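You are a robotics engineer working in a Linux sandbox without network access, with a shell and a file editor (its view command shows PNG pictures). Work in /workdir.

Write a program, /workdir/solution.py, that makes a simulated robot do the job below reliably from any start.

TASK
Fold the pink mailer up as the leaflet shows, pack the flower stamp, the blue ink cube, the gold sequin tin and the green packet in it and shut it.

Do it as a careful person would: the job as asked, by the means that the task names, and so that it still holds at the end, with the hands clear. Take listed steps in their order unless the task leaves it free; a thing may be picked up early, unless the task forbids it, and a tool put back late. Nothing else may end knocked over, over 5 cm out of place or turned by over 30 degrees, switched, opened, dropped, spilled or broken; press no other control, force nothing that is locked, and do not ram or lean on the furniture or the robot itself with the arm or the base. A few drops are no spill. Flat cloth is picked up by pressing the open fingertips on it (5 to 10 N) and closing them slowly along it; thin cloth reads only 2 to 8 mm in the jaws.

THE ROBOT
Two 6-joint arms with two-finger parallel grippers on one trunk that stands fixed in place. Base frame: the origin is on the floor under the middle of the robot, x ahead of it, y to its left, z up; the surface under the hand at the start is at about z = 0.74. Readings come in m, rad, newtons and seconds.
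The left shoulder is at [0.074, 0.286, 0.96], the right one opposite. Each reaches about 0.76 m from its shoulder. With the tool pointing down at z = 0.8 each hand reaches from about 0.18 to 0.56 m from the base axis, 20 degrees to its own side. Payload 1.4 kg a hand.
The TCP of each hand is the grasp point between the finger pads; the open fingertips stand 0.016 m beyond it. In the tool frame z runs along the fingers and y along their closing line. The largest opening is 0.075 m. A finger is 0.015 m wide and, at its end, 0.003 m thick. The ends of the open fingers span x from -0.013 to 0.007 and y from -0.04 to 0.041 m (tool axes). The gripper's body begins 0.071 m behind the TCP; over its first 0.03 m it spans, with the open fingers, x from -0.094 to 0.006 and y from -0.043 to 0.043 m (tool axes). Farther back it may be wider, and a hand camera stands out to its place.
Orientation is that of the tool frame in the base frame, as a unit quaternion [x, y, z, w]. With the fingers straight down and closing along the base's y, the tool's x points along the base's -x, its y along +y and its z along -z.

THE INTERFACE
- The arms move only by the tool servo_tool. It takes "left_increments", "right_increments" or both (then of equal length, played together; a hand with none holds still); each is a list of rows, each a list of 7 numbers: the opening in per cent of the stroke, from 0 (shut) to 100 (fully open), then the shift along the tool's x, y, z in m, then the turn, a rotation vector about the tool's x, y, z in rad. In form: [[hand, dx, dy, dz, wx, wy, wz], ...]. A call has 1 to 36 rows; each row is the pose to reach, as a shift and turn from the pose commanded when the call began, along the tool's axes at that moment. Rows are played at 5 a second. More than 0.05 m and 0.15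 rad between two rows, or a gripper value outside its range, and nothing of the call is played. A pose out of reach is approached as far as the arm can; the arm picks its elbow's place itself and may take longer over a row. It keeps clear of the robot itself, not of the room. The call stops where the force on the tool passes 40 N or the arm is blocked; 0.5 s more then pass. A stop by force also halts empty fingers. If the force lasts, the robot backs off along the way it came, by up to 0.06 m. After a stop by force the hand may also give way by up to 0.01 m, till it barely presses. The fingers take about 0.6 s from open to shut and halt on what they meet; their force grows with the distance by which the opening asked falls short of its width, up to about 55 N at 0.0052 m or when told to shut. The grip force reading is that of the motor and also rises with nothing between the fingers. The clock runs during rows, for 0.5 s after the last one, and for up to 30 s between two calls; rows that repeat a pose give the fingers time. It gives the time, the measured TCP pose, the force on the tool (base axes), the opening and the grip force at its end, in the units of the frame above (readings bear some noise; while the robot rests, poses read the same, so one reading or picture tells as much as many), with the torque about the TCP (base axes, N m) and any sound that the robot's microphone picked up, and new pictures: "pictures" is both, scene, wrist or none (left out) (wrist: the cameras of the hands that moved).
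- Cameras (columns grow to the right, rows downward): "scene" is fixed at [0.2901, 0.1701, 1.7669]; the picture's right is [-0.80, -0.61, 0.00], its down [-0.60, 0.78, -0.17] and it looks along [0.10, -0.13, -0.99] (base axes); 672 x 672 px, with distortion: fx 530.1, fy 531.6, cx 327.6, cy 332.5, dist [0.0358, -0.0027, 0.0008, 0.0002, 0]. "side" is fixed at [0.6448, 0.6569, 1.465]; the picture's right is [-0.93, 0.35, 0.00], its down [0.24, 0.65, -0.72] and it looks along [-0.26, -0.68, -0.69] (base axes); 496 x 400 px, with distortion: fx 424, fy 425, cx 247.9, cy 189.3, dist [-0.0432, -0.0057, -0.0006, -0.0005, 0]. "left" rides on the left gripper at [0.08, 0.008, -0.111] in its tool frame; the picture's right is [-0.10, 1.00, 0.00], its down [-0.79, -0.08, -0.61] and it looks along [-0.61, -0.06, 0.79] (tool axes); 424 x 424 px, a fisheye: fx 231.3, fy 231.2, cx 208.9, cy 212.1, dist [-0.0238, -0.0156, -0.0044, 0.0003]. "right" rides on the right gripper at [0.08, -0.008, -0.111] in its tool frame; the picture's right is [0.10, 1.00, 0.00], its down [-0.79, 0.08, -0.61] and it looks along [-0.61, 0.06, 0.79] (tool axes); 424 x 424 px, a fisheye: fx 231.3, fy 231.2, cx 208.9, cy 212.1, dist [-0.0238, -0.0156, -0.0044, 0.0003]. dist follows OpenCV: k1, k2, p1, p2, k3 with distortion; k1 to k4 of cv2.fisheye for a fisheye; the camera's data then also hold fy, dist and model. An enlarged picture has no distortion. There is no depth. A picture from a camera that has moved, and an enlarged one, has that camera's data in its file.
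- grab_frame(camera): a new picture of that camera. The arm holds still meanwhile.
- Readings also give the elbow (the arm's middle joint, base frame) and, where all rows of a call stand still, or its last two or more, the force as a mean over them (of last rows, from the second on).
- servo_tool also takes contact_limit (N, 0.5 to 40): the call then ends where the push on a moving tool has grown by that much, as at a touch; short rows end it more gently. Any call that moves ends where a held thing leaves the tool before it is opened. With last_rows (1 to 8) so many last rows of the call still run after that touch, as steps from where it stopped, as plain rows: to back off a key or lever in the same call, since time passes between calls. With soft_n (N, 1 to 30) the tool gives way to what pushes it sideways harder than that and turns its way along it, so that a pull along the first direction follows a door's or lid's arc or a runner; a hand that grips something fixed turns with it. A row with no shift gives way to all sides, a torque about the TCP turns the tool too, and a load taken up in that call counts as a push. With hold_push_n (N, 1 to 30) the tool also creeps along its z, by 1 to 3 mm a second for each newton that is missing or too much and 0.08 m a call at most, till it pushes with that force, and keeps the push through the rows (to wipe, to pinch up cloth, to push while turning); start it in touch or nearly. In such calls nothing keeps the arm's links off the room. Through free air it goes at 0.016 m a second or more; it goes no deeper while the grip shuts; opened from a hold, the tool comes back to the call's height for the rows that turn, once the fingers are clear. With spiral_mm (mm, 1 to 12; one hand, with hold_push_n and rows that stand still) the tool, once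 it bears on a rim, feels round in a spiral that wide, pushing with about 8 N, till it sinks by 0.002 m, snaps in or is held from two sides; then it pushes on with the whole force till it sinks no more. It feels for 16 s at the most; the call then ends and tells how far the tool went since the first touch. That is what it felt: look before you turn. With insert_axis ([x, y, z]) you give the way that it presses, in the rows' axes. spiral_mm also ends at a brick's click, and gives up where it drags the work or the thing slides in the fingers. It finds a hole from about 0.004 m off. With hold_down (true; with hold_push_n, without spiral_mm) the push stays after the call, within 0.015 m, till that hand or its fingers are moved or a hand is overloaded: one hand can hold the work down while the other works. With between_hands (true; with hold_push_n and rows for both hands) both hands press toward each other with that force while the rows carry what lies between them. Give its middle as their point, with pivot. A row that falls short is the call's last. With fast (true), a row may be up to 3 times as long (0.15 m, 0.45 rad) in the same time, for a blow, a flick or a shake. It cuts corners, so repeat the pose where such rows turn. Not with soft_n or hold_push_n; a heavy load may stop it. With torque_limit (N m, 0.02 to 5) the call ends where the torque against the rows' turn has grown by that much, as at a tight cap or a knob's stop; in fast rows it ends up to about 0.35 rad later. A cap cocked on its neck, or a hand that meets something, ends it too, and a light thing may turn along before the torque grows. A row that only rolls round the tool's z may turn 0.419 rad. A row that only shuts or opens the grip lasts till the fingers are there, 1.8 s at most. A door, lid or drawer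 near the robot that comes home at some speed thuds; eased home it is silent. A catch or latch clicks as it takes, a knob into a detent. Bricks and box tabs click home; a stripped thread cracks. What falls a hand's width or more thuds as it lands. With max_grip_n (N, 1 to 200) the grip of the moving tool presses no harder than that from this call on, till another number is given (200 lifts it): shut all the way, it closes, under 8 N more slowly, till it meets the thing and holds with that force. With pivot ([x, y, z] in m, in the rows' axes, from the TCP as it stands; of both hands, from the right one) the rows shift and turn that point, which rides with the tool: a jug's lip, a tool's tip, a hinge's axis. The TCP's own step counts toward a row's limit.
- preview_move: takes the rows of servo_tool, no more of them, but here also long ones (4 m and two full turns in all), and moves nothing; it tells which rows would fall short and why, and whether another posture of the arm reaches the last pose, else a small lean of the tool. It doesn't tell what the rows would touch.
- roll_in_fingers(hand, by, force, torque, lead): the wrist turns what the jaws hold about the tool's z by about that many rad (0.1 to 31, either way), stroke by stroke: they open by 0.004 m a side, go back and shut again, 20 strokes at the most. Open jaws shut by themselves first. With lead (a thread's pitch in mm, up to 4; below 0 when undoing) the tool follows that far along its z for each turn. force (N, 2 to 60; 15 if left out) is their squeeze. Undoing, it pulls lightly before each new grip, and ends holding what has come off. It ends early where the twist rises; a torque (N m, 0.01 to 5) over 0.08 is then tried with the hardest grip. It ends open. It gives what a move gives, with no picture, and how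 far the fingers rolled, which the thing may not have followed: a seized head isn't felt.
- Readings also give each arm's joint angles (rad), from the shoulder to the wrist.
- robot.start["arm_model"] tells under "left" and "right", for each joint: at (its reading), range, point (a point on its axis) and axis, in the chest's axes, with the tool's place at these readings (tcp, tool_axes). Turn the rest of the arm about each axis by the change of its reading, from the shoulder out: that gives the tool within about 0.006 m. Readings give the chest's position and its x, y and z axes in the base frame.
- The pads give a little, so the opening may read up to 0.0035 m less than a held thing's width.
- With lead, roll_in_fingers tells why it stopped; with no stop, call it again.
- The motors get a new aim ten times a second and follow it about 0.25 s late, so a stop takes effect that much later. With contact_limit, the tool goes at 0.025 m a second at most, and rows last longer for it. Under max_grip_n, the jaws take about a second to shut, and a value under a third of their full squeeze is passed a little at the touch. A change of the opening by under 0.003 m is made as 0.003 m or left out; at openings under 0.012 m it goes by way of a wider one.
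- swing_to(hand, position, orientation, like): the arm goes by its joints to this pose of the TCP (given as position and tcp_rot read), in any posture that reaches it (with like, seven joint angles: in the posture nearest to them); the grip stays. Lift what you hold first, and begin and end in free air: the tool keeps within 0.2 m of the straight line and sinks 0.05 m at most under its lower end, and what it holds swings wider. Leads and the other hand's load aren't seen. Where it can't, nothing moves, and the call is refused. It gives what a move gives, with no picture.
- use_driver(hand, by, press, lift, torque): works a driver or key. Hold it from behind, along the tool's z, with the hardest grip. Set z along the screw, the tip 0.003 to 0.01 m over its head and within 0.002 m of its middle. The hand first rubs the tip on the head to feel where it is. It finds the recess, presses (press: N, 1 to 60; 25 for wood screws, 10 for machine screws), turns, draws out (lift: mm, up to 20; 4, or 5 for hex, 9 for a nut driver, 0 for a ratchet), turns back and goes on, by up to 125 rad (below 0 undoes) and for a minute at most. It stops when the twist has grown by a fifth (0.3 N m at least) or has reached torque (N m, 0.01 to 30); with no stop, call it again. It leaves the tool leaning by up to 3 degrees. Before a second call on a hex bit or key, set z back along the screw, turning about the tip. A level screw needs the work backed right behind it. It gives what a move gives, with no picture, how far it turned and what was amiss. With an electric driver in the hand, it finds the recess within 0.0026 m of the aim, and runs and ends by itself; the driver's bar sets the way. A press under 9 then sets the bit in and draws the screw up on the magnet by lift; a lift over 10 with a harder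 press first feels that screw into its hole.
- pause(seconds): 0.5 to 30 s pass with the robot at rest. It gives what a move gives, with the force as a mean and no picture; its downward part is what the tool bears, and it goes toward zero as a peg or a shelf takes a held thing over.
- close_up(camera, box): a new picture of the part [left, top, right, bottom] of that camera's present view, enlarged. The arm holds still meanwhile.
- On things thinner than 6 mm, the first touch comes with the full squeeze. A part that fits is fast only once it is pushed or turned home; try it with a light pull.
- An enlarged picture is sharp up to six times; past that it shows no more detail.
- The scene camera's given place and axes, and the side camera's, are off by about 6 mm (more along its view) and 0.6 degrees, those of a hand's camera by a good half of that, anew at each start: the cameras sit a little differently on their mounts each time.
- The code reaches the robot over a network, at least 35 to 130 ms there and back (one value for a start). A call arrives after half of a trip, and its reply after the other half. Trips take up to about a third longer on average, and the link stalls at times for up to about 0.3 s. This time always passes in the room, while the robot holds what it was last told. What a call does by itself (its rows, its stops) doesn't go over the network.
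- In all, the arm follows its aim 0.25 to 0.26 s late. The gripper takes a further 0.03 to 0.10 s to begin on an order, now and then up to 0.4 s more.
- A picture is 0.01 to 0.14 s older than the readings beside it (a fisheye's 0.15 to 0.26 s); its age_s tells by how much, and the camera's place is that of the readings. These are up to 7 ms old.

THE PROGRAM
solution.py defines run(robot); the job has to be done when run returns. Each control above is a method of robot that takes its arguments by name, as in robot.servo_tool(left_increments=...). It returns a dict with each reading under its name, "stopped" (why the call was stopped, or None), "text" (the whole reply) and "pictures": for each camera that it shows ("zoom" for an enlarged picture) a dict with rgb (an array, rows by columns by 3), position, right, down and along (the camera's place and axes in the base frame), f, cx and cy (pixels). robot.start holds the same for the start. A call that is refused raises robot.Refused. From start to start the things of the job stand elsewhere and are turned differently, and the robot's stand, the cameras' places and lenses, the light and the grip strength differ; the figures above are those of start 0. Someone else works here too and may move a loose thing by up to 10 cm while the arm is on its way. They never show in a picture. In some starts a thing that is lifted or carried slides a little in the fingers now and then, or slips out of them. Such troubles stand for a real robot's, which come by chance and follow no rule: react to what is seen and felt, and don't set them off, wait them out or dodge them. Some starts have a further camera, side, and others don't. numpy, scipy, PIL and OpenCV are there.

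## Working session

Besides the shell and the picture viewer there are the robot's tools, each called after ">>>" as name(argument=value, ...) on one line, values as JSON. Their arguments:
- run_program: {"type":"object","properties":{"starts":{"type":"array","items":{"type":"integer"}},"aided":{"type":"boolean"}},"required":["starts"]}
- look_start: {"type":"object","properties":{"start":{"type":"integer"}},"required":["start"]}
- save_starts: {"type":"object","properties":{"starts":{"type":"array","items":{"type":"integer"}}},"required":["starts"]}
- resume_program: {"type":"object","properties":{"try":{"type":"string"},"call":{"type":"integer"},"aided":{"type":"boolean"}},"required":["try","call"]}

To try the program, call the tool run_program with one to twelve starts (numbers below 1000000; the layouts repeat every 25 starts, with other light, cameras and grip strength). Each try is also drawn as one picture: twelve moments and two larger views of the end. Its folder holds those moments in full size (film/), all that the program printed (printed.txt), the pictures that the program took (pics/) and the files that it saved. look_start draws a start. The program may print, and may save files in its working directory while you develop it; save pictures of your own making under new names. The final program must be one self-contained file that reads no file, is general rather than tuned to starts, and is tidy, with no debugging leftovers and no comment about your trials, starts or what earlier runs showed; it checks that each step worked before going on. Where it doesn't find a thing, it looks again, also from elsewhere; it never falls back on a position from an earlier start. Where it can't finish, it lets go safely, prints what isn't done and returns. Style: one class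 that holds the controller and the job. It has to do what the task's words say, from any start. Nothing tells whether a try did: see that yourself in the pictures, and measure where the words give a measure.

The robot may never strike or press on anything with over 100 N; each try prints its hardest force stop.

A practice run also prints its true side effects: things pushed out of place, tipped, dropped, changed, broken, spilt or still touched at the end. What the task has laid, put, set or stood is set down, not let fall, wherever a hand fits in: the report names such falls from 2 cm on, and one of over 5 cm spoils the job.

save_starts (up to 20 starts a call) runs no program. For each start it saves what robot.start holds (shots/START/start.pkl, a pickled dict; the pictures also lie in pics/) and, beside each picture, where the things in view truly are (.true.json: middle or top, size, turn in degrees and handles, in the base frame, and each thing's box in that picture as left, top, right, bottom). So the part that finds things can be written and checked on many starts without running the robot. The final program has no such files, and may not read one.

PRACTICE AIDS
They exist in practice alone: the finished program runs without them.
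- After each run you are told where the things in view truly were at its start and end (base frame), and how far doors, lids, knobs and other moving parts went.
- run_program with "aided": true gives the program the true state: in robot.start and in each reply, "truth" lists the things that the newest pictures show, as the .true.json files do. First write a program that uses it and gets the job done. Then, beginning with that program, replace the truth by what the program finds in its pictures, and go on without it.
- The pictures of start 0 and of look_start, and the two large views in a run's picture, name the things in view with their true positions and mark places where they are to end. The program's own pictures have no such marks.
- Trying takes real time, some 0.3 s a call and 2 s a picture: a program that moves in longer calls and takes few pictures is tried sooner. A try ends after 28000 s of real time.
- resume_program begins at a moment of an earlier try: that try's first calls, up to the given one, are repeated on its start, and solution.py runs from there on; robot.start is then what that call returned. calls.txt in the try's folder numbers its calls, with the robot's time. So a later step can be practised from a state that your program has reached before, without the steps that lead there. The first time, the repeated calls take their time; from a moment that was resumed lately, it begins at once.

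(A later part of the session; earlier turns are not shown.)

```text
truly, parts that move: pink mailer front wall turns from 90 (shut) to 0 (open) degrees: 0 at the start, 0 to 155.9 on the way, 89.4 at the end; pink mailer right front ear turns from 90 (shut) to 0 (open) degrees: -0 at the start, -61.7 to 154.9 on the way, 89.5 at the end; pink mailer right outer wall turns from 90 (shut) to 0 (open) degrees: 0 at the start, -14.2 to 90.4 on the way, 89.6 at the end; pink mailer right wall top turns from 90 (shut) to 0 (open) degrees: 0 at the start, -0.3 to 98.8 on the way, 80.7 at the end; pink mailer back wall turns from 90 (shut) to 0 (open) degrees: -0 at the start, -0.1 to 92.2 on the way, 89.3 at the end; pink mailer right back ear turns from 90 (shut) to 0 (open) degrees: 0 at the start, -69.4 to 145.8 on the way, 89.6 at the end; pink mailer left front ear turns from 90 (shut) to 0 (open) degrees: -0 at the start, -61.7 to 157 on the way, 89.5 at the end; pink mailer right inner wall turns from 90 (shut) to 0 (open) degrees: 0 at the start, 0 to 110.1 on the way, 98.6 at the end
== 0 finding the blank @0 t=0.0 real=0
   {'fold': [410.0, 120.0, 7.0], 'flat': [365.0, 120.0, 8.0], 'pack': [405.0, 60.0, 8.0]} [348.3 146.4  16.1] [353. 152.  16.   0.]
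== 1 fetching far goods @22 t=18.7 real=43
== 2 laying the blank out @29 t=33.7 real=73
== 3 the back wall @40 t=47.0 real=101
== 4 the front wall @101 t=145.1 real=319
== 5 the left ears @121 t=180.2 real=372
== 6 the right ears @142 t=228.0 real=481
== 7 the right wall @163 t=277.2 real=578
== 8 the left wall @207 t=343.0 real=700
== 9 bringing the box near @242 t=397.7 real=765
== 10 packing the flower stamp @257 t=416.9 real=784
== 11 packing the blue ink cube @284 t=453.9 real=820
== 12 packing the gold sequin tin @311 t=488.9 real=852
== 13 packing the green packet @343 t=534.9 real=898
== 14 the right wing @375 t=579.4 real=945
== 15 the left wing @400 t=623.5 real=1002
== 16 shutting the lid @414 t=650.8 real=1035

start 17: the program ran to its end; ended at 783 s after 462 calls; force stops 0; side effects: none; picture: runs/102_start17/film.png
truly, at the start (base frame, m): pink mailer middle [0.418, 0.045, 0.741], turned -100.0 degrees; flower stamp middle [0.643, -0.295, 0.757], turned 91.0 degrees; pink mailer inside top [0.422, 0.044, 0.743], turned -100.0 degrees; blue ink cube middle [0.571, -0.289, 0.757], turned 77.0 degrees; gold sequin tin middle [0.497, -0.283, 0.757], turned 85.0 degrees; green packet middle [0.424, -0.277, 0.757], turned 89.0 degrees; pink mailer front wall middle [0.326, 0.061, 0.741], turned to 0.0 degrees (shut 90.0, open 0.0); pink mailer right front ear middle [0.306, -0.059, 0.741], turned to -0.0 degrees (shut 90.0, open 0.0); pink mailer right outer wall middle [0.395, -0.083, 0.741], turned to 0.0 degrees (shut 90.0, open 0.0); pink mailer left front ear middle [0.349, 0.182, 0.741], turned to -0.0 degrees (shut 90.0, open 0.0); pink mailer right wall top middle [0.389, -0.117, 0.741], turned to 0.0 degrees (shut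 90.0, open 0.0); pink mailer right inner wall middle [0.383, -0.151, 0.741], turned to 0.0 degrees (shut 90.0, open 0.0); pink mailer left outer wall middle [0.44, 0.173, 0.741], turned to 0.0 degrees (shut 90.0, open 0.0); pink mailer back wall middle [0.509, 0.029, 0.741], turned to -0.0 degrees (shut 90.0, open 0.0); pink mailer right back ear middle [0.487, -0.091, 0.741], turned to 0.0 degrees (shut 90.0, open 0.0); pink mailer left wall top middle [0.447, 0.207, 0.741], turned to 0.0 degrees (shut 90.0, open 0.0)
truly, at the end (base frame, m): pink mailer middle [0.424, 0.079, 0.741], turned -83.0 degrees; flower stamp middle [0.456, 0.118, 0.751], turned 98.0 degrees; pink mailer inside top [0.428, 0.08, 0.743], turned -83.0 degrees; blue ink cube middle [0.468, 0.053, 0.751], turned 97.0 degrees; gold sequin tin middle [0.396, 0.111, 0.751], turned 92.0 degrees; green packet middle [0.401, 0.043, 0.751], turned 97.0 degrees; pink mailer right wall top middle [0.435, -0.015, 0.805], turned to 90.3 degrees (shut 90.0, open 0.0); pink mailer left wall top middle [0.413, 0.174, 0.804], turned to 92.1 degrees (shut 90.0, open 0.0); pink mailer right outer wall middle [0.435, -0.018, 0.773], turned to 89.6 degrees (shut 90.0, open 0.0); pink mailer right front ear middle [0.401, -0.019, 0.772], turned to 89.5 degrees (shut 90.0, open 0.0); pink mailer right lid wing middle [0.435, -0.007, 0.779], turned to 89.1 degrees (shut 90.0, open 0.0); pink mailer right inner wall middle [0.435, -0.011, 0.773], turned to 89.1 degrees (shut 90.0, open 0.0); pink mailer left outer wall middle [0.412, 0.177, 0.773], turned to 89.6 degrees (shut 90.0, open 0.0); pink mailer left lid wing middle [0.414, 0.166, 0.779], turned to 89.7 degrees (shut 90.0, open 0.0); pink mailer right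 back ear middle [0.468, -0.011, 0.771], turned to 89.5 degrees (shut 90.0, open 0.0); pink mailer left inner wall middle [0.413, 0.17, 0.773], turned to 87.3 degrees (shut 90.0, open 0.0)
truly, parts that move: pink mailer front wall turns from 90 (shut) to 0 (open) degrees: 0 at the start, -0.2 to 156.6 on the way, 89.7 at the end; pink mailer right front ear turns from 90 (shut) to 0 (open) degrees: -0 at the start, -64.2 to 156.2 on the way, 89.5 at the end; pink mailer right outer wall turns from 90 (shut) to 0 (open) degrees: 0 at the start, -13.7 to 90.4 on the way, 89.6 at the end; pink mailer left front ear turns from 90 (shut) to 0 (open) degrees: -0 at the start, -64.2 to 156.3 on the way, 89.5 at the end; pink mailer right wall top turns from 90 (shut) to 0 (open) degrees: 0 at the start, -0.4 to 94 on the way, 90.3 at the end; pink mailer right inner wall turns from 90 (shut) to 0 (open) degrees: 0 at the start, 0 to 110.5 on the way, 89.1 at the end; pink mailer left outer wall turns from 90 (shut) to 0 (open) degrees: 0 at the start, 0 to 90.4 on the way, 89.6 at the end; pink mailer back wall turns from 90 (shut) to 0 (open) degrees: -0 at the start, -0.1 to 92.2 on the way, 91.1 at the end
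== 0 finding the blank @0 t=0.0 real=0
   {'fold': [410.0, 120.0, 7.0], 'flat': [365.0, 120.0, 4.0], 'pack': [405.0, 60.0, 8.0]} [411.   45.8  -9.9] [418.  45. -10.   0.]
== 1 fetching far goods @22 t=20.8 real=42
== 2 laying the blank out @29 t=38.5 real=79
== 3 the back wall @40 t=55.2 real=116
== 4 the front wall @102 t=160.8 real=348
== 5 the left ears @122 t=197.5 real=405
== 6 the right ears @143 t=247.5 real=514
== 7 the right wall @164 t=298.6 real=623
== 8 the left wall @209 t=369.2 real=761
== 9 bringing the box near @246 t=429.5 real=843
== 10 packing the flower stamp @261 t=449.8 real=864
== 11 packing the blue ink cube @288 t=489.0 real=900
== 12 packing the gold sequin tin @320 t=537.5 real=953
== 13 packing the green packet @352 t=585.7 real=1001
== 14 the right wing @384 t=633.8 real=1049
== 15 the left wing @408 t=678.8 real=1109
== 16 shutting the lid @422 t=708.4 real=1150

start 18: the program ran to its end; ended at 209 s after 150 calls; force stops 0; side effects: none; picture: runs/102_start18/film.png
truly, at the start (base frame, m): pink mailer middle [0.406, 0.087, 0.741], turned -104.0 degrees; flower stamp middle [0.485, -0.135, 0.757], turned -140.0 degrees; pink mailer inside top [0.41, 0.086, 0.743], turned -104.0 degrees; blue ink cube middle [0.526, -0.195, 0.757], turned -154.0 degrees; gold sequin tin middle [0.568, -0.256, 0.757], turned -146.0 degrees; green packet middle [0.609, -0.316, 0.757], turned -142.0 degrees; pink mailer right front ear middle [0.288, -0.011, 0.741], turned to -0.0 degrees (shut 90.0, open 0.0); pink mailer front wall middle [0.316, 0.108, 0.741], turned to 0.0 degrees (shut 90.0, open 0.0); pink mailer right outer wall middle [0.376, -0.04, 0.741], turned to 0.0 degrees (shut 90.0, open 0.0); pink mailer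 right inner wall middle [0.359, -0.107, 0.741], turned to 0.0 degrees (shut 90.0, open 0.0); pink mailer right wall top middle [0.367, -0.074, 0.741], turned to 0.0 degrees (shut 90.0, open 0.0); pink mailer left front ear middle [0.346, 0.227, 0.741], turned to -0.0 degrees (shut 90.0, open 0.0); pink mailer right back ear middle [0.466, -0.054, 0.741], turned to 0.0 degrees (shut 90.0, open 0.0); pink mailer back wall middle [0.497, 0.065, 0.741], turned to -0.0 degrees (shut 90.0, open 0.0); pink mailer left outer wall middle [0.437, 0.213, 0.741], turned to 0.0 degrees (shut 90.0, open 0.0); pink mailer left wall top middle [0.445, 0.247, 0.741], turned to 0.0 degrees (shut 90.0, open 0.0)
truly, at the end (base frame, m): pink mailer middle [0.32, 0.129, 0.742], turned -105.0 degrees; flower stamp middle [0.491, -0.132, 0.757], turned -141.0 degrees; pink mailer inside top [0.323, 0.128, 0.743], turned -105.0 degrees; blue ink cube middle [0.53, -0.193, 0.757], turned -155.0 degrees; gold sequin tin middle [0.571, -0.255, 0.757], turned -147.0 degrees; green packet middle [0.61, -0.316, 0.757], turned -143.0 degrees; pink mailer right back ear middle [0.377, -0.012, 0.742], turned to 0.2 degrees (shut 90.0, open 0.0); pink mailer left inner wall middle [0.37, 0.322, 0.742], turned to -0.0 degrees (shut 90.0, open 0.0); pink mailer left wall top middle [0.361, 0.289, 0.742], turned to -0.1 degrees (shut 90.0, open 0.0); pink mailer right lid wing middle [0.471, -0.024, 0.742], turned to 0.2 degrees (shut 90.0, open 0.0); pink mailer left outer wall middle [0.353, 0.255, 0.742], turned to 0.1 degrees (shut 90.0, open 0.0); pink mailer right wall top middle [0.278, -0.03, 0.742], turned to -0.0 degrees (shut 90.0, open 0.0); pink mailer right inner wall middle [0.269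, -0.063, 0.742], turned to -0.0 degrees (shut 90.0, open 0.0); pink mailer right outer wall middle [0.287, 0.004, 0.742], turned to 0.0 degrees (shut 90.0, open 0.0); pink mailer left front ear middle [0.262, 0.271, 0.741], turned to 0.9 degrees (shut 90.0, open 0.0); pink mailer left back ear middle [0.439, 0.224, 0.742], turned to 0.5 degrees (shut 90.0, open 0.0)
truly, parts that move: pink mailer right front ear turns from 90 (shut) to 0 (open) degrees: -0 at the start, -0 to 1.3 on the way, 1.1 at the end; pink mailer front wall turns from 90 (shut) to 0 (open) degrees: 0 at the start, -1.6 to 2.1 on the way, -1.2 at the end; pink mailer right outer wall turns from 90 (shut) to 0 (open) degrees: 0 at the start, 0 to 0.3 on the way, 0 at the end; pink mailer right inner wall turns from 90 (shut) to 0 (open) degrees: 0 at the start, 0 to 0 on the way, -0 at the end; pink mailer right wall top turns from 90 (shut) to 0 (open) degrees: 0 at the start, 0 to 0 on the way, -0 at the end; pink mailer left front ear turns from 90 (shut) to 0 (open) degrees: -0 at the start, -0 to 0.9 on the way, 0.9 at the end; pink mailer right back ear turns from 90 (shut) to 0 (open) degrees: 0 at the start, -0.1 to 0.2 on the way, 0.2 at the end; pink mailer back wall turns from 90 (shut) to 0 (open) degrees: -0 at the start, -1.9 to 2.1 on the way, -0 at the end
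== 0 finding the blank @0 t=0.0 real=0
   {'fold': [410.0, 190.0, 7.0], 'flat': [375.0, 190.0, 4.0], 'pack': [405.0, 60.0, 8.0]} [406.6  92.4 -13.6] [406.  87. -14.   0.]
== 1 fetching far goods @22 t=20.3 real=46
== 2 laying the blank out @29 t=35.0 real=75
== 3 the back wall @51 t=59.2 real=130
Trouble with the back wall: the left hand does not hold the card.
Trouble with the back wall: the left hand does not hold the card.
Trouble with the back wall: the left hand does not hold the card.
Trouble with the back wall: the left hand does not hold the card.
GAVE UP

start 19: the program ran to its end; ended at 798 s after 494 calls; force stops 0; side effects: none; picture: runs/102_start19/film.png
truly, at the start (base frame, m): pink mailer middle [0.386, 0.206, 0.741], turned -69.0 degrees; flower stamp middle [0.436, -0.15, 0.757], turned -137.0 degrees; pink mailer inside top [0.389, 0.208, 0.743], turned -69.0 degrees; blue ink cube middle [0.48, -0.209, 0.757], turned -151.0 degrees; gold sequin tin middle [0.525, -0.268, 0.757], turned -143.0 degrees; green packet middle [0.569, -0.326, 0.757], turned -139.0 degrees; pink mailer right front ear middle [0.343, 0.06, 0.741], turned to -0.0 degrees (shut 90.0, open 0.0); pink mailer front wall middle [0.299, 0.174, 0.741], turned to 0.0 degrees (shut 90.0, open 0.0); pink mailer right outer wall middle [0.432, 0.085, 0.741], turned to 0.0 degrees (shut 90.0, open 0.0); pink mailer right wall top middle [0.444, 0.052, 0.741], turned to 0.0 degrees (shut 90.0, open 0.0); pink mailer right inner wall middle [0.456, 0.02, 0.741], turned to 0.0 degrees (shut 90.0, open 0.0); pink mailer right back ear middle [0.515, 0.124, 0.741], turned to 0.0 degrees (shut 90.0, open 0.0); pink mailer back wall middle [0.473, 0.239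, 0.741], turned to -0.0 degrees (shut 90.0, open 0.0); pink mailer left front ear middle [0.257, 0.289, 0.741], turned to -0.0 degrees (shut 90.0, open 0.0); pink mailer left outer wall middle [0.34, 0.328, 0.741], turned to 0.0 degrees (shut 90.0, open 0.0); pink mailer left wall top middle [0.327, 0.361, 0.741], turned to 0.0 degrees (shut 90.0, open 0.0)
truly, at the end (base frame, m): pink mailer middle [0.427, 0.076, 0.741], turned -83.0 degrees; flower stamp middle [0.456, 0.114, 0.751], turned -172.0 degrees; pink mailer inside top [0.431, 0.076, 0.743], turned -83.0 degrees; blue ink cube middle [0.47, 0.047, 0.751], turned -173.0 degrees; gold sequin tin middle [0.399, 0.106, 0.751], turned -125.0 degrees; green packet middle [0.413, 0.038, 0.751], turned -172.0 degrees; pink mailer left wall top middle [0.415, 0.17, 0.804], turned to 92.8 degrees (shut 90.0, open 0.0); pink mailer right wall top middle [0.439, -0.019, 0.805], turned to 82.0 degrees (shut 90.0, open 0.0); pink mailer left outer wall middle [0.415, 0.173, 0.773], turned to 89.6 degrees (shut 90.0, open 0.0); pink mailer right outer wall middle [0.439, -0.022, 0.773], turned to 89.6 degrees (shut 90.0, open 0.0); pink mailer left lid wing middle [0.417, 0.162, 0.779], turned to 89.4 degrees (shut 90.0, open 0.0); pink mailer left inner wall middle [0.416, 0.166, 0.773], turned to 86.6 degrees (shut 90.0, open 0.0); pink mailer right front ear middle [0.405, -0.023, 0.772], turned to 89.5 degrees (shut 90.0, open 0.0); pink mailer left front ear middle [0.381, 0.166, 0.772], turned to 89.5 degrees (shut 90.0, open 0.0); pink mailer right inner wall middle [0.439, -0.015, 0.774], turned to 97.3 degrees (shut 90.0, open 0.0); pink mailer right lid wing middle [0.439, -0.011, 0.779], turned to 89.7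 degrees (shut 90.0, open 0.0)
truly, parts that move: pink mailer right front ear turns from 90 (shut) to 0 (open) degrees: -0 at the start, -62.9 to 154.1 on the way, 89.5 at the end; pink mailer front wall turns from 90 (shut) to 0 (open) degrees: 0 at the start, 0 to 156.2 on the way, 89.6 at the end; pink mailer right outer wall turns from 90 (shut) to 0 (open) degrees: 0 at the start, -16.3 to 90.4 on the way, 89.6 at the end; pink mailer right wall top turns from 90 (shut) to 0 (open) degrees: 0 at the start, -0.4 to 99.2 on the way, 82 at the end; pink mailer right inner wall turns from 90 (shut) to 0 (open) degrees: 0 at the start, 0 to 106.5 on the way, 97.3 at the end; pink mailer right back ear turns from 90 (shut) to 0 (open) degrees: 0 at the start, -69.5 to 146.3 on the way, 89.6 at the end; pink mailer back wall turns from 90 (shut) to 0 (open) degrees: -0 at the start, -0.1 to 92.2 on the way, 89.3 at the end; pink mailer left front ear turns from 90 (shut) to 0 (open) degrees: -0 at the start, -62.9 to 157 on the way, 89.5 at the end
== 0 finding the blank @0 t=0.0 real=0
   {'fold': [405.0, 180.0, 7.0], 'flat': [365.0, 180.0, 8.0], 'pack': [405.0, 60.0, 8.0]} [375.2 203.2  20.7] [386. 206.  21.   0.]
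== 1 fetching far goods @22 t=19.7 real=45
== 2 laying the blank out @29 t=34.6 real=75
== 3 the back wall @40 t=48.6 real=100
== 4 the front wall @118 t=169.2 real=351
== 5 the left ears @138 t=204.6 real=406
== 6 the right ears @159 t=253.2 real=507
== 7 the right wall @180 t=303.2 real=599
== 8 the left wall @225 t=369.9 real=706
== 9 bringing the box near @263 t=428.1 real=775
== 10 packing the flower stamp @278 t=449.4 real=798
== 11 packing the blue ink cube @305 t=486.3 real=835
== 12 packing the gold sequin tin @353 t=557.4 real=917
== 13 packing the green packet @385 t=607.9 real=960
== 14 the right wing @417 t=653.3 real=1003
== 15 the left wing @441 t=697.7 real=1069
== 16 shutting the lid @455 t=725.7 real=1121

start 20: the program ran to its end; ended at 731 s after 446 calls; force stops 0; side effects: none; picture: runs/102_start20/film.png
truly, at the start (base frame, m): pink mailer middle [0.394, 0.186, 0.741], turned -63.0 degrees; flower stamp middle [0.416, -0.323, 0.757], turned 40.0 degrees; pink mailer inside top [0.397, 0.188, 0.743], turned -63.0 degrees; blue ink cube middle [0.376, -0.262, 0.757], turned 26.0 degrees; gold sequin tin middle [0.335, -0.201, 0.757], turned 34.0 degrees; green packet middle [0.294, -0.14, 0.757], turned 38.0 degrees; pink mailer front wall middle [0.311, 0.143, 0.741], turned to 0.0 degrees (shut 90.0, open 0.0); pink mailer right front ear middle [0.368, 0.035, 0.741], turned to -0.0 degrees (shut 90.0, open 0.0); pink mailer right outer wall middle [0.453, 0.07, 0.741], turned to 0.0 degrees (shut 90.0, open 0.0); swap goods board middle [0.355, -0.231, 0.744], turned 34.0 degrees; pink mailer left front ear middle [0.256, 0.252, 0.741], turned to -0.0 degrees (shut 90.0, open 0.0); pink mailer right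 wall top middle [0.469, 0.039, 0.741], turned to 0.0 degrees (shut 90.0, open 0.0); pink mailer right inner wall middle [0.485, 0.009, 0.741], turned to 0.0 degrees (shut 90.0, open 0.0); pink mailer left outer wall middle [0.334, 0.301, 0.741], turned to 0.0 degrees (shut 90.0, open 0.0); pink mailer right back ear middle [0.531, 0.119, 0.741], turned to 0.0 degrees (shut 90.0, open 0.0); pink mailer back wall middle [0.477, 0.229, 0.741], turned to -0.0 degrees (shut 90.0, open 0.0)
truly, at the end (base frame, m): pink mailer middle [0.418, 0.073, 0.741], turned -82.0 degrees; flower stamp middle [0.443, 0.11, 0.751], turned 8.0 degrees; pink mailer inside top [0.422, 0.073, 0.743], turned -82.0 degrees; blue ink cube middle [0.463, 0.044, 0.751], turned 7.0 degrees; gold sequin tin middle [0.386, 0.101, 0.751], turned 41.0 degrees; green packet middle [0.402, 0.035, 0.751], turned 6.0 degrees; pink mailer right wall top middle [0.431, -0.022, 0.804], turned to 90.5 degrees (shut 90.0, open 0.0); pink mailer left wall top middle [0.406, 0.167, 0.804], turned to 92.6 degrees (shut 90.0, open 0.0); pink mailer right outer wall middle [0.431, -0.025, 0.773], turned to 89.6 degrees (shut 90.0, open 0.0); pink mailer left outer wall middle [0.405, 0.17, 0.773], turned to 89.6 degrees (shut 90.0, open 0.0); pink mailer right front ear middle [0.397, -0.026, 0.772], turned to 89.5 degrees (shut 90.0, open 0.0); pink mailer right lid wing middle [0.43, -0.013, 0.779], turned to 90.2 degrees (shut 90.0, open 0.0); pink mailer right inner wall middle [0.43, -0.018, 0.773], turned to 88.8 degrees (shut 90.0, open 0.0); pink mailer left lid wing middle [0.407, 0.159, 0.779], turned to 89.6 degrees (shut 90.0, open 0.0); pink mailer left inner wall middle [0.406, 0.163, 0.773],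 turned to 86.8 degrees (shut 90.0, open 0.0); pink mailer left front ear middle [0.372, 0.162, 0.772], turned to 89.5 degrees (shut 90.0, open 0.0)
truly, parts that move: pink mailer front wall turns from 90 (shut) to 0 (open) degrees: 0 at the start, 0 to 157.2 on the way, 89.5 at the end; pink mailer right front ear turns from 90 (shut) to 0 (open) degrees: -0 at the start, -66.1 to 154.4 on the way, 89.5 at the end; pink mailer right outer wall turns from 90 (shut) to 0 (open) degrees: 0 at the start, -12.3 to 90.4 on the way, 89.6 at the end; pink mailer left front ear turns from 90 (shut) to 0 (open) degrees: -0 at the start, -66.1 to 157.9 on the way, 89.5 at the end; pink mailer right wall top turns from 90 (shut) to 0 (open) degrees: 0 at the start, -0.3 to 99.3 on the way, 90.5 at the end; pink mailer right inner wall turns from 90 (shut) to 0 (open) degrees: 0 at the start, 0 to 110.8 on the way, 88.8 at the end; pink mailer left outer wall turns from 90 (shut) to 0 (open) degrees: 0 at the start, 0 to 90.4 on the way, 89.6 at the end; pink mailer right back ear turns from 90 (shut) to 0 (open) degrees: 0 at the start, -72.4 to 147.7 on the way, 89.6 at the end
== 0 finding the blank @0 t=0.0 real=0
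   {'fold': [410.0, 120.0, 7.0], 'flat': [365.0, 120.0, 12.0], 'pack': [405.0, 60.0, 8.0]} [391.4 181.   27.3] [394. 186.  27.   0.]
== 1 fetching far goods @22 t=20.5 real=44
== 2 laying the blank out @29 t=34.9 real=71
== 3 the back wall @40 t=49.7 real=101
== 4 the front wall @102 t=154.1 real=320
== 5 the left ears @122 t=190.0 real=377
== 6 the right ears @143 t=239.6 real=480
== 7 the right wall @164 t=290.2 real=579
== 8 the left wall @207 t=356.6 real=699
== 9 bringing the box near @245 t=416.4 real=769
== 10 packing the flower stamp @260 t=436.4 real=789
== 11 packing the blue ink cube @287 t=474.1 real=827
== 12 packing the gold sequin tin @314 t=509.6 real=861
== 13 packing the green packet @341 t=546.5 real=895
== 14 the right wing @368 t=584.5 real=930
== 15 the left wing @392 t=628.8 real=987
== 16 shutting the lid @406 t=657.2 real=1021

start 21: the program ran to its end; ended at 778 s after 490 calls; force stops 0; side effects: none; picture: runs/102_start21/film.png
truly, at the start (base frame, m): pink mailer middle [0.281, 0.224, 0.741], turned -58.0 degrees; flower stamp middle [0.259, -0.343, 0.757], turned -11.0 degrees; pink mailer inside top [0.284, 0.226, 0.743], turned -58.0 degrees; blue ink cube middle [0.28, -0.273, 0.757], turned -25.0 degrees; gold sequin tin middle [0.302, -0.202, 0.757], turned -17.0 degrees; green packet middle [0.323, -0.132, 0.757], turned -13.0 degrees; pink mailer right front ear middle [0.269, 0.071, 0.741], turned to -0.0 degrees (shut 90.0, open 0.0); pink mailer right outer wall middle [0.351, 0.114, 0.741], turned to 0.0 degrees (shut 90.0, open 0.0); pink mailer right wall top middle [0.37, 0.085, 0.741], turned to 0.0 degrees (shut 90.0, open 0.0); swap goods board middle [0.291, -0.238, 0.744], turned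 -17.0 degrees; pink mailer right inner wall middle [0.388, 0.056, 0.741], turned to 0.0 degrees (shut 90.0, open 0.0); pink mailer front wall middle [0.203, 0.174, 0.741], turned to 0.0 degrees (shut 90.0, open 0.0); pink mailer right back ear middle [0.424, 0.17, 0.741], turned to 0.0 degrees (shut 90.0, open 0.0); pink mailer back wall middle [0.36, 0.274, 0.741], turned to -0.0 degrees (shut 90.0, open 0.0); pink mailer left front ear middle [0.138, 0.278, 0.741], turned to -0.0 degrees (shut 90.0, open 0.0); pink mailer left outer wall middle [0.211, 0.334, 0.741], turned to 0.0 degrees (shut 90.0, open 0.0)
truly, at the end (base frame, m): pink mailer middle [0.435, 0.082, 0.741], turned -81.0 degrees; pink mailer inside top [0.439, 0.082, 0.743], turned -81.0 degrees; gold sequin tin middle [0.405, 0.112, 0.751], turned -20.0 degrees; green packet middle [0.413, 0.042, 0.751], turned -80.0 degrees; pink mailer left wall top middle [0.42, 0.176, 0.804], turned to 92.0 degrees (shut 90.0, open 0.0); pink mailer left outer wall middle [0.42, 0.179, 0.773], turned to 89.6 degrees (shut 90.0, open 0.0); pink mailer left lid wing middle [0.422, 0.168, 0.779], turned to 90.0 degrees (shut 90.0, open 0.0); pink mailer left front ear middle [0.386, 0.17, 0.772], turned to 89.5 degrees (shut 90.0, open 0.0); pink mailer left inner wall middle [0.421, 0.172, 0.773], turned to 87.3 degrees (shut 90.0, open 0.0); pink mailer right wall top middle [0.449, -0.013, 0.805], turned to 85.5 degrees (shut 90.0, open 0.0); pink mailer left back ear middle [0.454, 0.181, 0.771], turned to 89.6 degrees (shut 90.0, open 0.0); pink mailer right outer wall middle [0.45, -0.016, 0.773], turned to 89.6 degrees (shut 90.0, open 0.0); pink mailer right front ear middle [0.415, -0.018, 0.772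], turned to 89.5 degrees (shut 90.0, open 0.0); pink mailer right lid wing middle [0.449, -0.005, 0.779], turned to 89.4 degrees (shut 90.0, open 0.0); pink mailer right inner wall middle [0.449, -0.009, 0.774], turned to 93.8 degrees (shut 90.0, open 0.0); pink mailer right back ear middle [0.482, -0.007, 0.771], turned to 89.6 degrees (shut 90.0, open 0.0)
truly, parts that move: pink mailer right front ear turns from 90 (shut) to 0 (open) degrees: -0 at the start, -68.2 to 153 on the way, 89.5 at the end; pink mailer right outer wall turns from 90 (shut) to 0 (open) degrees: 0 at the start, -13.9 to 90.4 on the way, 89.6 at the end; pink mailer right wall top turns from 90 (shut) to 0 (open) degrees: 0 at the start, -0.3 to 94.5 on the way, 85.5 at the end; pink mailer right inner wall turns from 90 (shut) to 0 (open) degrees: 0 at the start, 0 to 110.5 on the way, 93.8 at the end; pink mailer front wall turns from 90 (shut) to 0 (open) degrees: 0 at the start, 0 to 157.9 on the way, 89.4 at the end; pink mailer right back ear turns from 90 (shut) to 0 (open) degrees: 0 at the start, -72.3 to 146.7 on the way, 89.6 at the end; pink mailer back wall turns from 90 (shut) to 0 (open) degrees: -0 at the start, -0.1 to 92.2 on the way, 91.2 at the end; pink mailer left front ear turns from 90 (shut) to 0 (open) degrees: -0 at the start, -68.2 to 156.8 on the way, 89.5 at the end
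== 0 finding the blank @0 t=0.0 real=0
   {'fold': [405.0, 130.0, 10.0], 'flat': [355.0, 150.0, 20.0], 'pack': [405.0, 60.0, 8.0]} [276.  221.6  32.4] [281. 224.  32.   0.]
== 1 fetching far goods @22 t=19.0 real=39
== 2 laying the blank out @29 t=37.3 real=83
== 3 the back wall @40 t=55.4 real=123
== 4 the front wall @103 t=159.3 real=366
== 5 the left ears @123 t=194.5 real=424
== 6 the right ears @144 t=242.9 real=530
== 7 the right wall @165 t=292.6 real=636
Trouble with the right wall: the right wall's tabs did not click.
== 8 the left wall @246 t=412.4 real=853
== 9 bringing the box near @284 t=470.9 real=929
== 10 packing the flower stamp @299 t=490.3 real=952
== 11 packing the blue ink cube @326 t=528.1 real=989
== 12 packing the gold sequin tin @353 t=562.0 real=1023
== 13 packing the green packet @380 t=598.6 real=1056
== 14 the right wing @407 t=632.7 real=1089
== 15 the left wing @431 t=675.9 real=1148
== 16 shutting the lid @445 t=703.4 real=1194

start 22: the program ran to its end; ended at 744 s after 473 calls; force stops 0; side effects: none; picture: runs/102_start22/film.png
truly, at the start (base frame, m): pink mailer middle [0.279, 0.158, 0.741], turned -56.0 degrees; flower stamp middle [0.436, -0.4, 0.757], turned -6.0 degrees; pink mailer inside top [0.282, 0.16, 0.743], turned -56.0 degrees; blue ink cube middle [0.451, -0.329, 0.757], turned -20.0 degrees; gold sequin tin middle [0.466, -0.256, 0.757], turned -12.0 degrees; green packet middle [0.481, -0.185, 0.757], turned -8.0 degrees; swap goods board middle [0.458, -0.293, 0.744], turned -12.0 degrees; pink mailer right front ear middle [0.271, 0.005, 0.741], turned to -0.0 degrees (shut 90.0, open 0.0); pink mailer front wall middle [0.202, 0.106, 0.741], turned to 0.0 degrees (shut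 90.0, open 0.0); pink mailer right outer wall middle [0.352, 0.05, 0.741], turned to 0.0 degrees (shut 90.0, open 0.0); pink mailer right wall top middle [0.371, 0.021, 0.741], turned to 0.0 degrees (shut 90.0, open 0.0); pink mailer right inner wall middle [0.39, -0.007, 0.741], turned to 0.0 degrees (shut 90.0, open 0.0); pink mailer right back ear middle [0.423, 0.108, 0.741], turned to 0.0 degrees (shut 90.0, open 0.0); pink mailer back wall middle [0.356, 0.21, 0.741], turned to -0.0 degrees (shut 90.0, open 0.0); pink mailer left front ear middle [0.134, 0.208, 0.741], turned to -0.0 degrees (shut 90.0, open 0.0); pink mailer left outer wall middle [0.206, 0.266, 0.741], turned to 0.0 degrees (shut 90.0, open 0.0)
truly, at the end (base frame, m): pink mailer middle [0.408, 0.076, 0.741], turned -84.0 degrees; pink mailer inside top [0.412, 0.076, 0.743], turned -84.0 degrees; gold sequin tin middle [0.38, 0.105, 0.751], turned -1.0 degrees; green packet middle [0.393, 0.039, 0.751], turned 7.0 degrees; pink mailer right wall top middle [0.418, -0.019, 0.804], turned to 91.6 degrees (shut 90.0, open 0.0); pink mailer left wall top middle [0.397, 0.17, 0.804], turned to 92.1 degrees (shut 90.0, open 0.0); pink mailer right outer wall middle [0.418, -0.022, 0.773], turned to 89.6 degrees (shut 90.0, open 0.0); pink mailer left outer wall middle [0.397, 0.174, 0.773], turned to 89.6 degrees (shut 90.0, open 0.0); pink mailer right front ear middle [0.384, -0.023, 0.772], turned to 89.5 degrees (shut 90.0, open 0.0); pink mailer right lid wing middle [0.418, -0.011, 0.779], turned to 89.0 degrees (shut 90.0, open 0.0); pink mailer right inner wall middle [0.418, -0.015, 0.773], turned to 87.8 degrees (shut 90.0, open 0.0); pink mailer left lid wing middle [0.399, 0.162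, 0.779], turned to 89.6 degrees (shut 90.0, open 0.0); pink mailer left inner wall middle [0.398, 0.166, 0.773], turned to 87.2 degrees (shut 90.0, open 0.0); pink mailer right back ear middle [0.452, -0.015, 0.771], turned to 89.6 degrees (shut 90.0, open 0.0); pink mailer left back ear middle [0.431, 0.174, 0.771], turned to 89.6 degrees (shut 90.0, open 0.0); swap goods board middle [0.458, -0.293, 0.744], turned -12.0 degrees
truly, parts that move: pink mailer right front ear turns from 90 (shut) to 0 (open) degrees: -0 at the start, -65.9 to 152.5 on the way, 89.5 at the end; pink mailer front wall turns from 90 (shut) to 0 (open) degrees: 0 at the start, 0 to 157.2 on the way, 89.4 at the end; pink mailer right outer wall turns from 90 (shut) to 0 (open) degrees: 0 at the start, -14 to 90.4 on the way, 89.6 at the end; pink mailer right wall top turns from 90 (shut) to 0 (open) degrees: 0 at the start, -0.3 to 98.9 on the way, 91.6 at the end; pink mailer right inner wall turns from 90 (shut) to 0 (open) degrees: 0 at the start, 0 to 110.4 on the way, 87.8 at the end; pink mailer right back ear turns from 90 (shut) to 0 (open) degrees: 0 at the start, -70.5 to 146.8 on the way, 89.6 at the end; pink mailer back wall turns from 90 (shut) to 0 (open) degrees: -0 at the start, -0.1 to 92.2 on the way, 91.2 at the end; pink mailer left front ear turns from 90 (shut) to 0 (open) degrees: -0 at the start, -65.9 to 156.7 on the way, 89.5 at the end
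== 0 finding the blank @0 t=0.0 real=0
   {'fold': [400.0, 140.0, 7.0], 'flat': [345.0, 170.0, 8.0], 'pack': [405.0, 60.0, 8.0]} [281.7 158.3  33.8] [279. 158.  34.   0.]
== 1 fetching far goods @22 t=18.9 real=40
== 2 laying the blank out @24 t=22.7 real=54
== 3 the back wall @35 t=40.8 real=84
== 4 the front wall @98 t=141.8 real=327
== 5 the left ears @118 t=176.3 real=379
== 6 the right ears @139 t=224.6 real=491
== 7 the right wall @160 t=273.9 real=593
== 8 the left wall @203 t=337.3 real=737
== 9 bringing the box near @240 t=394.0 real=824
== 10 packing the flower stamp @255 t=412.9 real=845
Trouble with packing the flower stamp: the right hand does not hold the good.
== 11 packing the blue ink cube @309 t=484.6 real=906
== 12 packing the gold sequin tin @341 t=530.6 real=955
== 13 packing the green packet @368 t=565.7 real=989
== 14 the right wing @395 t=600.9 real=1023
== 15 the left wing @419 t=644.8 real=1081
== 16 shutting the lid @433 t=672.1 real=1116

start 23: the program ran to its end; ended at 726 s after 460 calls; force stops 0; side effects: none; picture: runs/102_start23/film.png
truly, at the start (base frame, m): pink mailer middle [0.345, 0.214, 0.741], turned -87.0 degrees; flower stamp middle [0.494, -0.229, 0.757], turned 104.0 degrees; pink mailer inside top [0.349, 0.214, 0.743], turned -87.0 degrees; blue ink cube middle [0.422, -0.239, 0.757], turned 90.0 degrees; gold sequin tin middle [0.348, -0.249, 0.757], turned 98.0 degrees; green packet middle [0.276, -0.259, 0.757], turned 102.0 degrees; pink mailer right front ear middle [0.26, 0.086, 0.741], turned to -0.0 degrees (shut 90.0, open 0.0); pink mailer right outer wall middle [0.352, 0.084, 0.741], turned to 0.0 degrees (shut 90.0, open 0.0); pink mailer right wall top middle [0.354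, 0.049, 0.741], turned to 0.0 degrees (shut 90.0, open 0.0); pink mailer right inner wall middle [0.356, 0.015, 0.741], turned to 0.0 degrees (shut 90.0, open 0.0); pink mailer front wall middle [0.253, 0.209, 0.741], turned to 0.0 degrees (shut 90.0, open 0.0); swap goods board middle [0.385, -0.244, 0.744], turned 98.0 degrees; pink mailer right back ear middle [0.443, 0.096, 0.741], turned to 0.0 degrees (shut 90.0, open 0.0); pink mailer back wall middle [0.438, 0.219, 0.741], turned to -0.0 degrees (shut 90.0, open 0.0); pink mailer left front ear middle [0.247, 0.331, 0.741], turned to -0.0 degrees (shut 90.0, open 0.0); pink mailer right lid wing middle [0.536, 0.113, 0.741], turned to 0.0 degrees (shut 90.0, open 0.0)
truly, at the end (base frame, m): pink mailer middle [0.425, 0.069, 0.741], turned -82.0 degrees; flower stamp middle [0.459, 0.106, 0.751], turned 96.0 degrees; pink mailer inside top [0.429, 0.07, 0.743], turned -82.0 degrees; blue ink cube middle [0.47, 0.039, 0.751], turned 97.0 degrees; gold sequin tin middle [0.393, 0.098, 0.751], turned 111.0 degrees; green packet middle [0.4, 0.031, 0.751], turned 99.0 degrees; pink mailer left wall top middle [0.412, 0.164, 0.805], turned to 80.2 degrees (shut 90.0, open 0.0); pink mailer left outer wall middle [0.412, 0.167, 0.773], turned to 89.6 degrees (shut 90.0, open 0.0); pink mailer right wall top middle [0.437, -0.025, 0.805], turned to 90.2 degrees (shut 90.0, open 0.0); pink mailer left inner wall middle [0.413, 0.16, 0.775], turned to 99.1 degrees (shut 90.0, open 0.0); pink mailer left front ear middle [0.378, 0.159, 0.772], turned to 89.6 degrees (shut 90.0, open 0.0); pink mailer left lid wing middle [0.414, 0.155, 0.779], turned to 90.8 degrees (shut 90.0, open 0.0); pink mailer left back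 ear middle [0.446, 0.168, 0.771], turned to 89.6 degrees (shut 90.0, open 0.0); pink mailer right outer wall middle [0.438, -0.028, 0.773], turned to 89.6 degrees (shut 90.0, open 0.0); pink mailer right front ear middle [0.403, -0.03, 0.772], turned to 89.5 degrees (shut 90.0, open 0.0); pink mailer right lid wing middle [0.437, -0.017, 0.779], turned to 89.4 degrees (shut 90.0, open 0.0)
truly, parts that move: pink mailer right front ear turns from 90 (shut) to 0 (open) degrees: -0 at the start, -67.9 to 154.7 on the way, 89.5 at the end; pink mailer right outer wall turns from 90 (shut) to 0 (open) degrees: 0 at the start, -13.2 to 90.4 on the way, 89.6 at the end; pink mailer right wall top turns from 90 (shut) to 0 (open) degrees: 0 at the start, -0.3 to 98.1 on the way, 90.2 at the end; pink mailer right inner wall turns from 90 (shut) to 0 (open) degrees: 0 at the start, 0 to 109.9 on the way, 89.2 at the end; pink mailer front wall turns from 90 (shut) to 0 (open) degrees: 0 at the start, 0 to 157.8 on the way, 89.6 at the end; pink mailer right back ear turns from 90 (shut) to 0 (open) degrees: 0 at the start, -70.3 to 146.4 on the way, 89.5 at the end; pink mailer back wall turns from 90 (shut) to 0 (open) degrees: -0 at the start, -0.1 to 92.2 on the way, 89.3 at the end; pink mailer left front ear turns from 90 (shut) to 0 (open) degrees: -0 at the start, -67.9 to 157.4 on the way, 89.6 at the end
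== 0 finding the blank @0 t=0.0 real=0
   {'fold': [410.0, 120.0, 7.0], 'flat': [365.0, 120.0, 8.0], 'pack': [405.0, 60.0, 8.0]} [340.4 213.3   3.3] [345. 214.   3.   0.]
== 1 fetching far goods @22 t=18.8 real=47
== 2 laying the blank out @29 t=35.7 real=82
== 3 the back wall @40 t=50.7 real=112
== 4 the front wall @101 t=149.4 real=321
== 5 the left ears @121 t=184.2 real=376
== 6 the right ears @142 t=232.6 real=477
== 7 the right wall @163 t=281.8 real=574
== 8 the left wall @207 t=347.0 real=701
== 9 bringing the box near @245 t=404.0 real=780
== 10 packing the flower stamp @260 t=423.2 real=799
== 11 packing the blue ink cube @292 t=467.8 real=841
== 12 packing the gold sequin tin @324 t=512.2 real=889
== 13 packing the green packet @351 t=546.5 real=922
== 14 the right wing @378 t=580.6 real=955
== 15 the left wing @402 t=623.7 real=1008
== 16 shutting the lid @416 t=651.1 real=1041
```

```bash
cd /workdir; for s in 9 7; do echo "--- $s"; awk '/^== 7/{f=1} f{print} /Traceback|RuntimeError/{if(f)exit}' runs/102_start$s/log.txt | cut -c1-170 | grep -v "^  File\|^    " | sed 's/ q=.*//' | head -48; done
```

```text
--- 9
== 7 the right wall @162 t=285.4 real=608
#163 t=289.8 hold_front l tip=[-57.4  55.3  32.8] err=[2.6 0.3 0.8] rot=0.4 F=[0.2 0.1 0.5] gap=40.3
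#164 t=292.7 pinch l tip=[-59.9  56.2  31.4] err=[ 1.6  1.2 -0.6] rot=0.1 F=[-1.2  1.2 -0.6] gap=2.3
#165 t=293.7 hold_front l tip=[-61.3  57.6  30.6] err=[ 0.2  2.6 -1.4] rot=0.3 F=[ 0.1 -0.6  2.4] gap=2.3
  look12 #168 share=0.83 box=[400.5 128.6   4. ] d=[-12.5   0.6  -0. ] tilt=0.0 back=68/69 LFE=99/92 LBE=101/91 RBE=92/86
#169 t=298.2 right_back r tip=[  97.7 -175.9   36.1] err=[-1.7  2.1  0.9] rot=0.3 F=[ 0.7 -0.3  1.6] gap=0.0
#170 t=300.2 right_back r tip=[ 98.3 -78.7  36.3] err=[-1.1 -0.7  1.1] rot=0.5 F=[-3.6 -0.9  1. ] gap=0.0
#171 t=301.9 right_back r tip=[ 61.7 -79.9  37. ] err=[ 1.3 -1.8 -2.7] rot=0.7 F=[ 4.1 -1.  -1.2] gap=0.0
#172 t=303.5 right_back r tip=[  83.3 -177.7   39.2] err=[ 0.1  0.3 -1.8] rot=0.2 F=[ 0.7  0.3 -1.4] gap=0.0
#173 t=306.1 roll_side r tip=[  -7.5 -248.6   14.4] err=[0.5 1.4 2.4] rot=0.4 F=[-1.2  0.3  0.9] gap=0.0
#174 t=307.2 roll_side l tip=[-60.6  61.3  36.1] err=[ 0.9  2.1 -0.9] rot=0.5 F=[-1.5 -0.8  0.1] gap=2.3
#175 t=308.6 roll_side r tip=[  -7.2 -213.4    9.3] err=[0.8 0.6 0.3] rot=0.3 F=[-0.4  0.5  0.4] gap=0.0
#176 t=310.4 roll_side l tip=[-62.6  55.5  30.6] err=[-1.1  0.5 -1.4] rot=0.3 F=[0.6 0.7 7. ] gap=2.3
#177 t=315.0 roll_side r tip=[  -7.4 -103.9  114.6] err=[ 0.6 -1.7 -0.9] rot=0.4 F=[-1.5 -2.1 -0.8] gap=0.0
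#178 t=319.9 roll_side r tip=[ -4.1 -82.4  29.1] err=[3.9 1.9 2.6] rot=0.8 F=[-0.8 -1.2  1.7] gap=33.0
#179 t=321.0 squeeze_side r tip=[ -3.7 -86.6  26.3] err=[4.4 9.3 4.3] rot=2.4 F=[1.7 2.7 1.7] gap=30.9
#180 t=323.2 squeeze_side r tip=[ -9.9 -98.2  35.5] err=[-1.9 -4.3 -4.5] rot=1.1 F=[ 0.7  1.6 -4.9] gap=8.6
#181 t=324.6 lock_side r tip=[-10.5 -98.6  34.8] err=[-2.5 -4.8 -2.2] rot=1.6 F=[-0.6 -2.  -2.8] gap=8.8
#182 t=325.5 lock_side r tip=[ -9.9 -98.8  32.9] err=[-1.9 -4.9  0.9] rot=1.5 F=[ 0.2 -0.2  0.5] gap=8.8
#183 t=326.5 lock_side r tip=[ -9.9 -98.2  30. ] err=[-1.9 -4.4  1. ] rot=1.3 F=[ 0.4 -0.2 -0.6] gap=8.8
#184 t=327.5 lock_side r tip=[ -8.8 -95.5  27.1] err=[-0.8 -1.7  1.1] rot=0.6 F=[-0.  -1.9  2.2] gap=8.8
#185 t=328.5 lock_side r tip=[ -8.6 -95.8  25.5] err=[-0.6 -2.   2.5] rot=0.6 F=[-0.3 -0.9  5.2] gap=8.8
#186 t=329.4 lock_side r tip=[ -8.4 -95.7  24.6] err=[-0.4 -1.9  4.6] rot=0.7 F=[-2.8 -3.5 10.6] gap=8.8
#187 t=330.4 lock_side r tip=[ -8.6 -96.6  23.8] err=[-0.6 -2.8  6.8] rot=0.8 F=[-1.6 -1.6 14.9] gap=8.8
#188 t=331.4 lock_side r tip=[ -7.9 -97.   23.6] err=[ 0.1 -3.2  9.6] rot=0.7 F=[-3.2 -1.6 17.5] gap=8.8
#189 t=332.3 lock_side r tip=[ -7.6 -97.9  22.4] err=[ 0.4 -4.  11.4] rot=1.1 F=[-5.  -2.8 19.6] gap=9.1
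#190 t=334.1 lock_side r tip=[ -7.  -97.2  18.5] err=[ 1.  -3.3 10.5] rot=1.3 F=[-5.4 -3.5 19.8] gap=9.1
#191 t=335.1 lock_side r tip=[ -6.1 -97.1  15.3] err=[ 1.9 -3.3 10.3] rot=1.4 F=[-5.  -4.6 19.1] gap=9.1
#192 t=336.2 lock_side r tip=[ -6.4 -93.    9.5] err=[ 1.6  0.8 -0.5] rot=0.7 F=[-0.3  0.5  1.6] gap=30.4
#193 t=337.6 lock_side r tip=[ -8.2 -95.5  96.2] err=[-0.2 -0.7 -3.8] rot=0.3 F=[-0.5  1.1 -0.6] gap=30.2
Traceback (most recent call last):
--- 7
== 7 the right wall @159 t=271.9 real=560
#160 t=276.4 hold_front l tip=[-58.5  54.9  32.4] err=[ 1.  -0.1  0.4] rot=0.2 F=[0.5 0.6 0.8] gap=40.3
#161 t=279.3 pinch l tip=[-61.3  55.1  32.1] err=[0.2 0.1 0.1] rot=0.3 F=[-0.7 -0.2 -0.6] gap=2.3
#162 t=280.3 hold_front l tip=[-62.7  55.5  30.8] err=[-1.2  0.5 -1.2] rot=0.2 F=[0.2 0.8 9.4] gap=2.3
  look12 #165 share=0.83 box=[404.8 124.4   5.9] d=[ 4.8  3.4 -0.1] tilt=0.0 back=69/70 LFE=97/91 LBE=83/89
#166 t=285.0 right_back r tip=[  99.1 -177.3   35.9] err=[-0.3  0.7  0.7] rot=0.4 F=[-1.7 -0.6  2. ] gap=0.0
#167 t=287.0 right_back r tip=[ 98.4 -78.4  35.5] err=[-1.  -0.4  0.3] rot=0.5 F=[-0.5 -1.2  0.3] gap=0.0
#168 t=288.8 right_back r tip=[ 62.4 -79.3  37.7] err=[ 1.9 -1.3 -1.9] rot=0.8 F=[ 4.2 -2.1  0.7] gap=0.0
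#169 t=290.4 right_back r tip=[  83.8 -177.9   39.5] err=[ 0.5  0.1 -1.5] rot=0.5 F=[-0.   0.8 -0.9] gap=0.0
#170 t=292.9 roll_side r tip=[  -9.4 -249.2   11.8] err=[-1.4  0.8 -0.2] rot=0.3 F=[-1.1 -0.3  1.3] gap=0.0
#171 t=294.0 roll_side l tip=[-59.2  60.2  36.9] err=[ 2.3  1.  -0.1] rot=0.6 F=[0.9 0.3 3.1] gap=2.3
#172 t=295.4 roll_side r tip=[  -7.9 -214.6    9.6] err=[ 0.1 -0.6  0.6] rot=0.4 F=[ 0.4 -0.3 -0.1] gap=0.0
#173 t=297.2 roll_side l tip=[-61.5  55.4  31.6] err=[ 0.   0.4 -0.4] rot=0.1 F=[ 0.1  0.8 12. ] gap=2.3
#174 t=301.8 roll_side r tip=[  -8.1 -103.8  114. ] err=[-0.1 -1.6 -1.5] rot=0.2 F=[-1.4 -0.4  0.7] gap=0.0
#175 t=306.7 roll_side r tip=[ -4.4 -80.8  29.7] err=[3.6 3.5 3.1] rot=1.2 F=[-1.  -0.6  2.5] gap=33.1
#176 t=307.9 squeeze_side r tip=[ -3.7 -87.4  25.5] err=[4.3 8.4 3.4] rot=2.4 F=[-0.1  0.1  1.6] gap=29.6
#177 t=310.1 squeeze_side r tip=[ -9.3 -96.5  35.3] err=[-1.3 -2.7 -4.7] rot=0.6 F=[ 1.  -0.2 -5.2] gap=8.7
#178 t=311.5 lock_side r tip=[ -9.4 -96.6  34.8] err=[-1.4 -2.8 -2.2] rot=0.6 F=[ 2.7  0.3 -3.4] gap=8.7
#179 t=312.5 lock_side r tip=[ -9.5 -97.3  32.7] err=[-1.5 -3.5  0.6] rot=0.8 F=[ 0.2 -1.   0.8] gap=8.7
#180 t=313.5 lock_side r tip=[ -9.1 -96.5  30.9] err=[-1.1 -2.7  1.9] rot=0.5 F=[ 0.4 -1.   1.4] gap=8.7
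#181 t=314.4 lock_side r tip=[ -9.  -96.9  28.7] err=[-1.  -3.1  2.7] rot=0.5 F=[-0.7 -0.9  5.9] gap=8.7
#182 t=315.4 lock_side r tip=[ -9.  -96.3  28.2] err=[-1.  -2.5  5.2] rot=0.4 F=[-0.8 -1.7  7.3] gap=8.7
#183 t=316.4 lock_side r tip=[ -8.5 -96.   27.9] err=[-0.5 -2.2  7.8] rot=0.4 F=[-1.9 -1.9 13.5] gap=8.7
#184 t=317.4 lock_side r tip=[ -9.  -96.4  26.5] err=[-1.  -2.6  9.5] rot=0.4 F=[-3.2 -2.4 17.9] gap=8.7
#185 t=318.4 lock_side r tip=[ -8.8 -97.   26.1] err=[-0.8 -3.2 12.1] rot=0.6 F=[-4.8 -2.3 22.7] gap=8.7
#186 t=319.4 lock_side r tip=[ -8.5 -97.1  25. ] err=[-0.5 -3.3 14. ] rot=0.9 F=[-7.3 -4.  27.7] gap=8.7
#187 t=320.4 lock_side r tip=[ -9.2 -98.3  22.7] err=[-1.1 -4.5 14.7] rot=1.2 F=[-7.  -3.8 28.7] gap=8.7
#188 t=321.5 lock_side r tip=[ -9.5 -99.1  20.4] err=[-1.5 -5.3 15.4] rot=1.4 F=[-7.8 -4.7 30.9] gap=8.7
#189 t=322.6 lock_side r tip=[ -9.6 -95.3  11.8] err=[-1.6 -1.4  1.8] rot=0.5 F=[ 0.1 -0.5  0.2] gap=29.6
#190 t=324.0 lock_side r tip=[ -9.1 -95.   99.1] err=[-1.1 -0.2 -0.9] rot=0.3 F=[-0.6 -1.2 -0.7] gap=29.6
Traceback (most recent call last):
```

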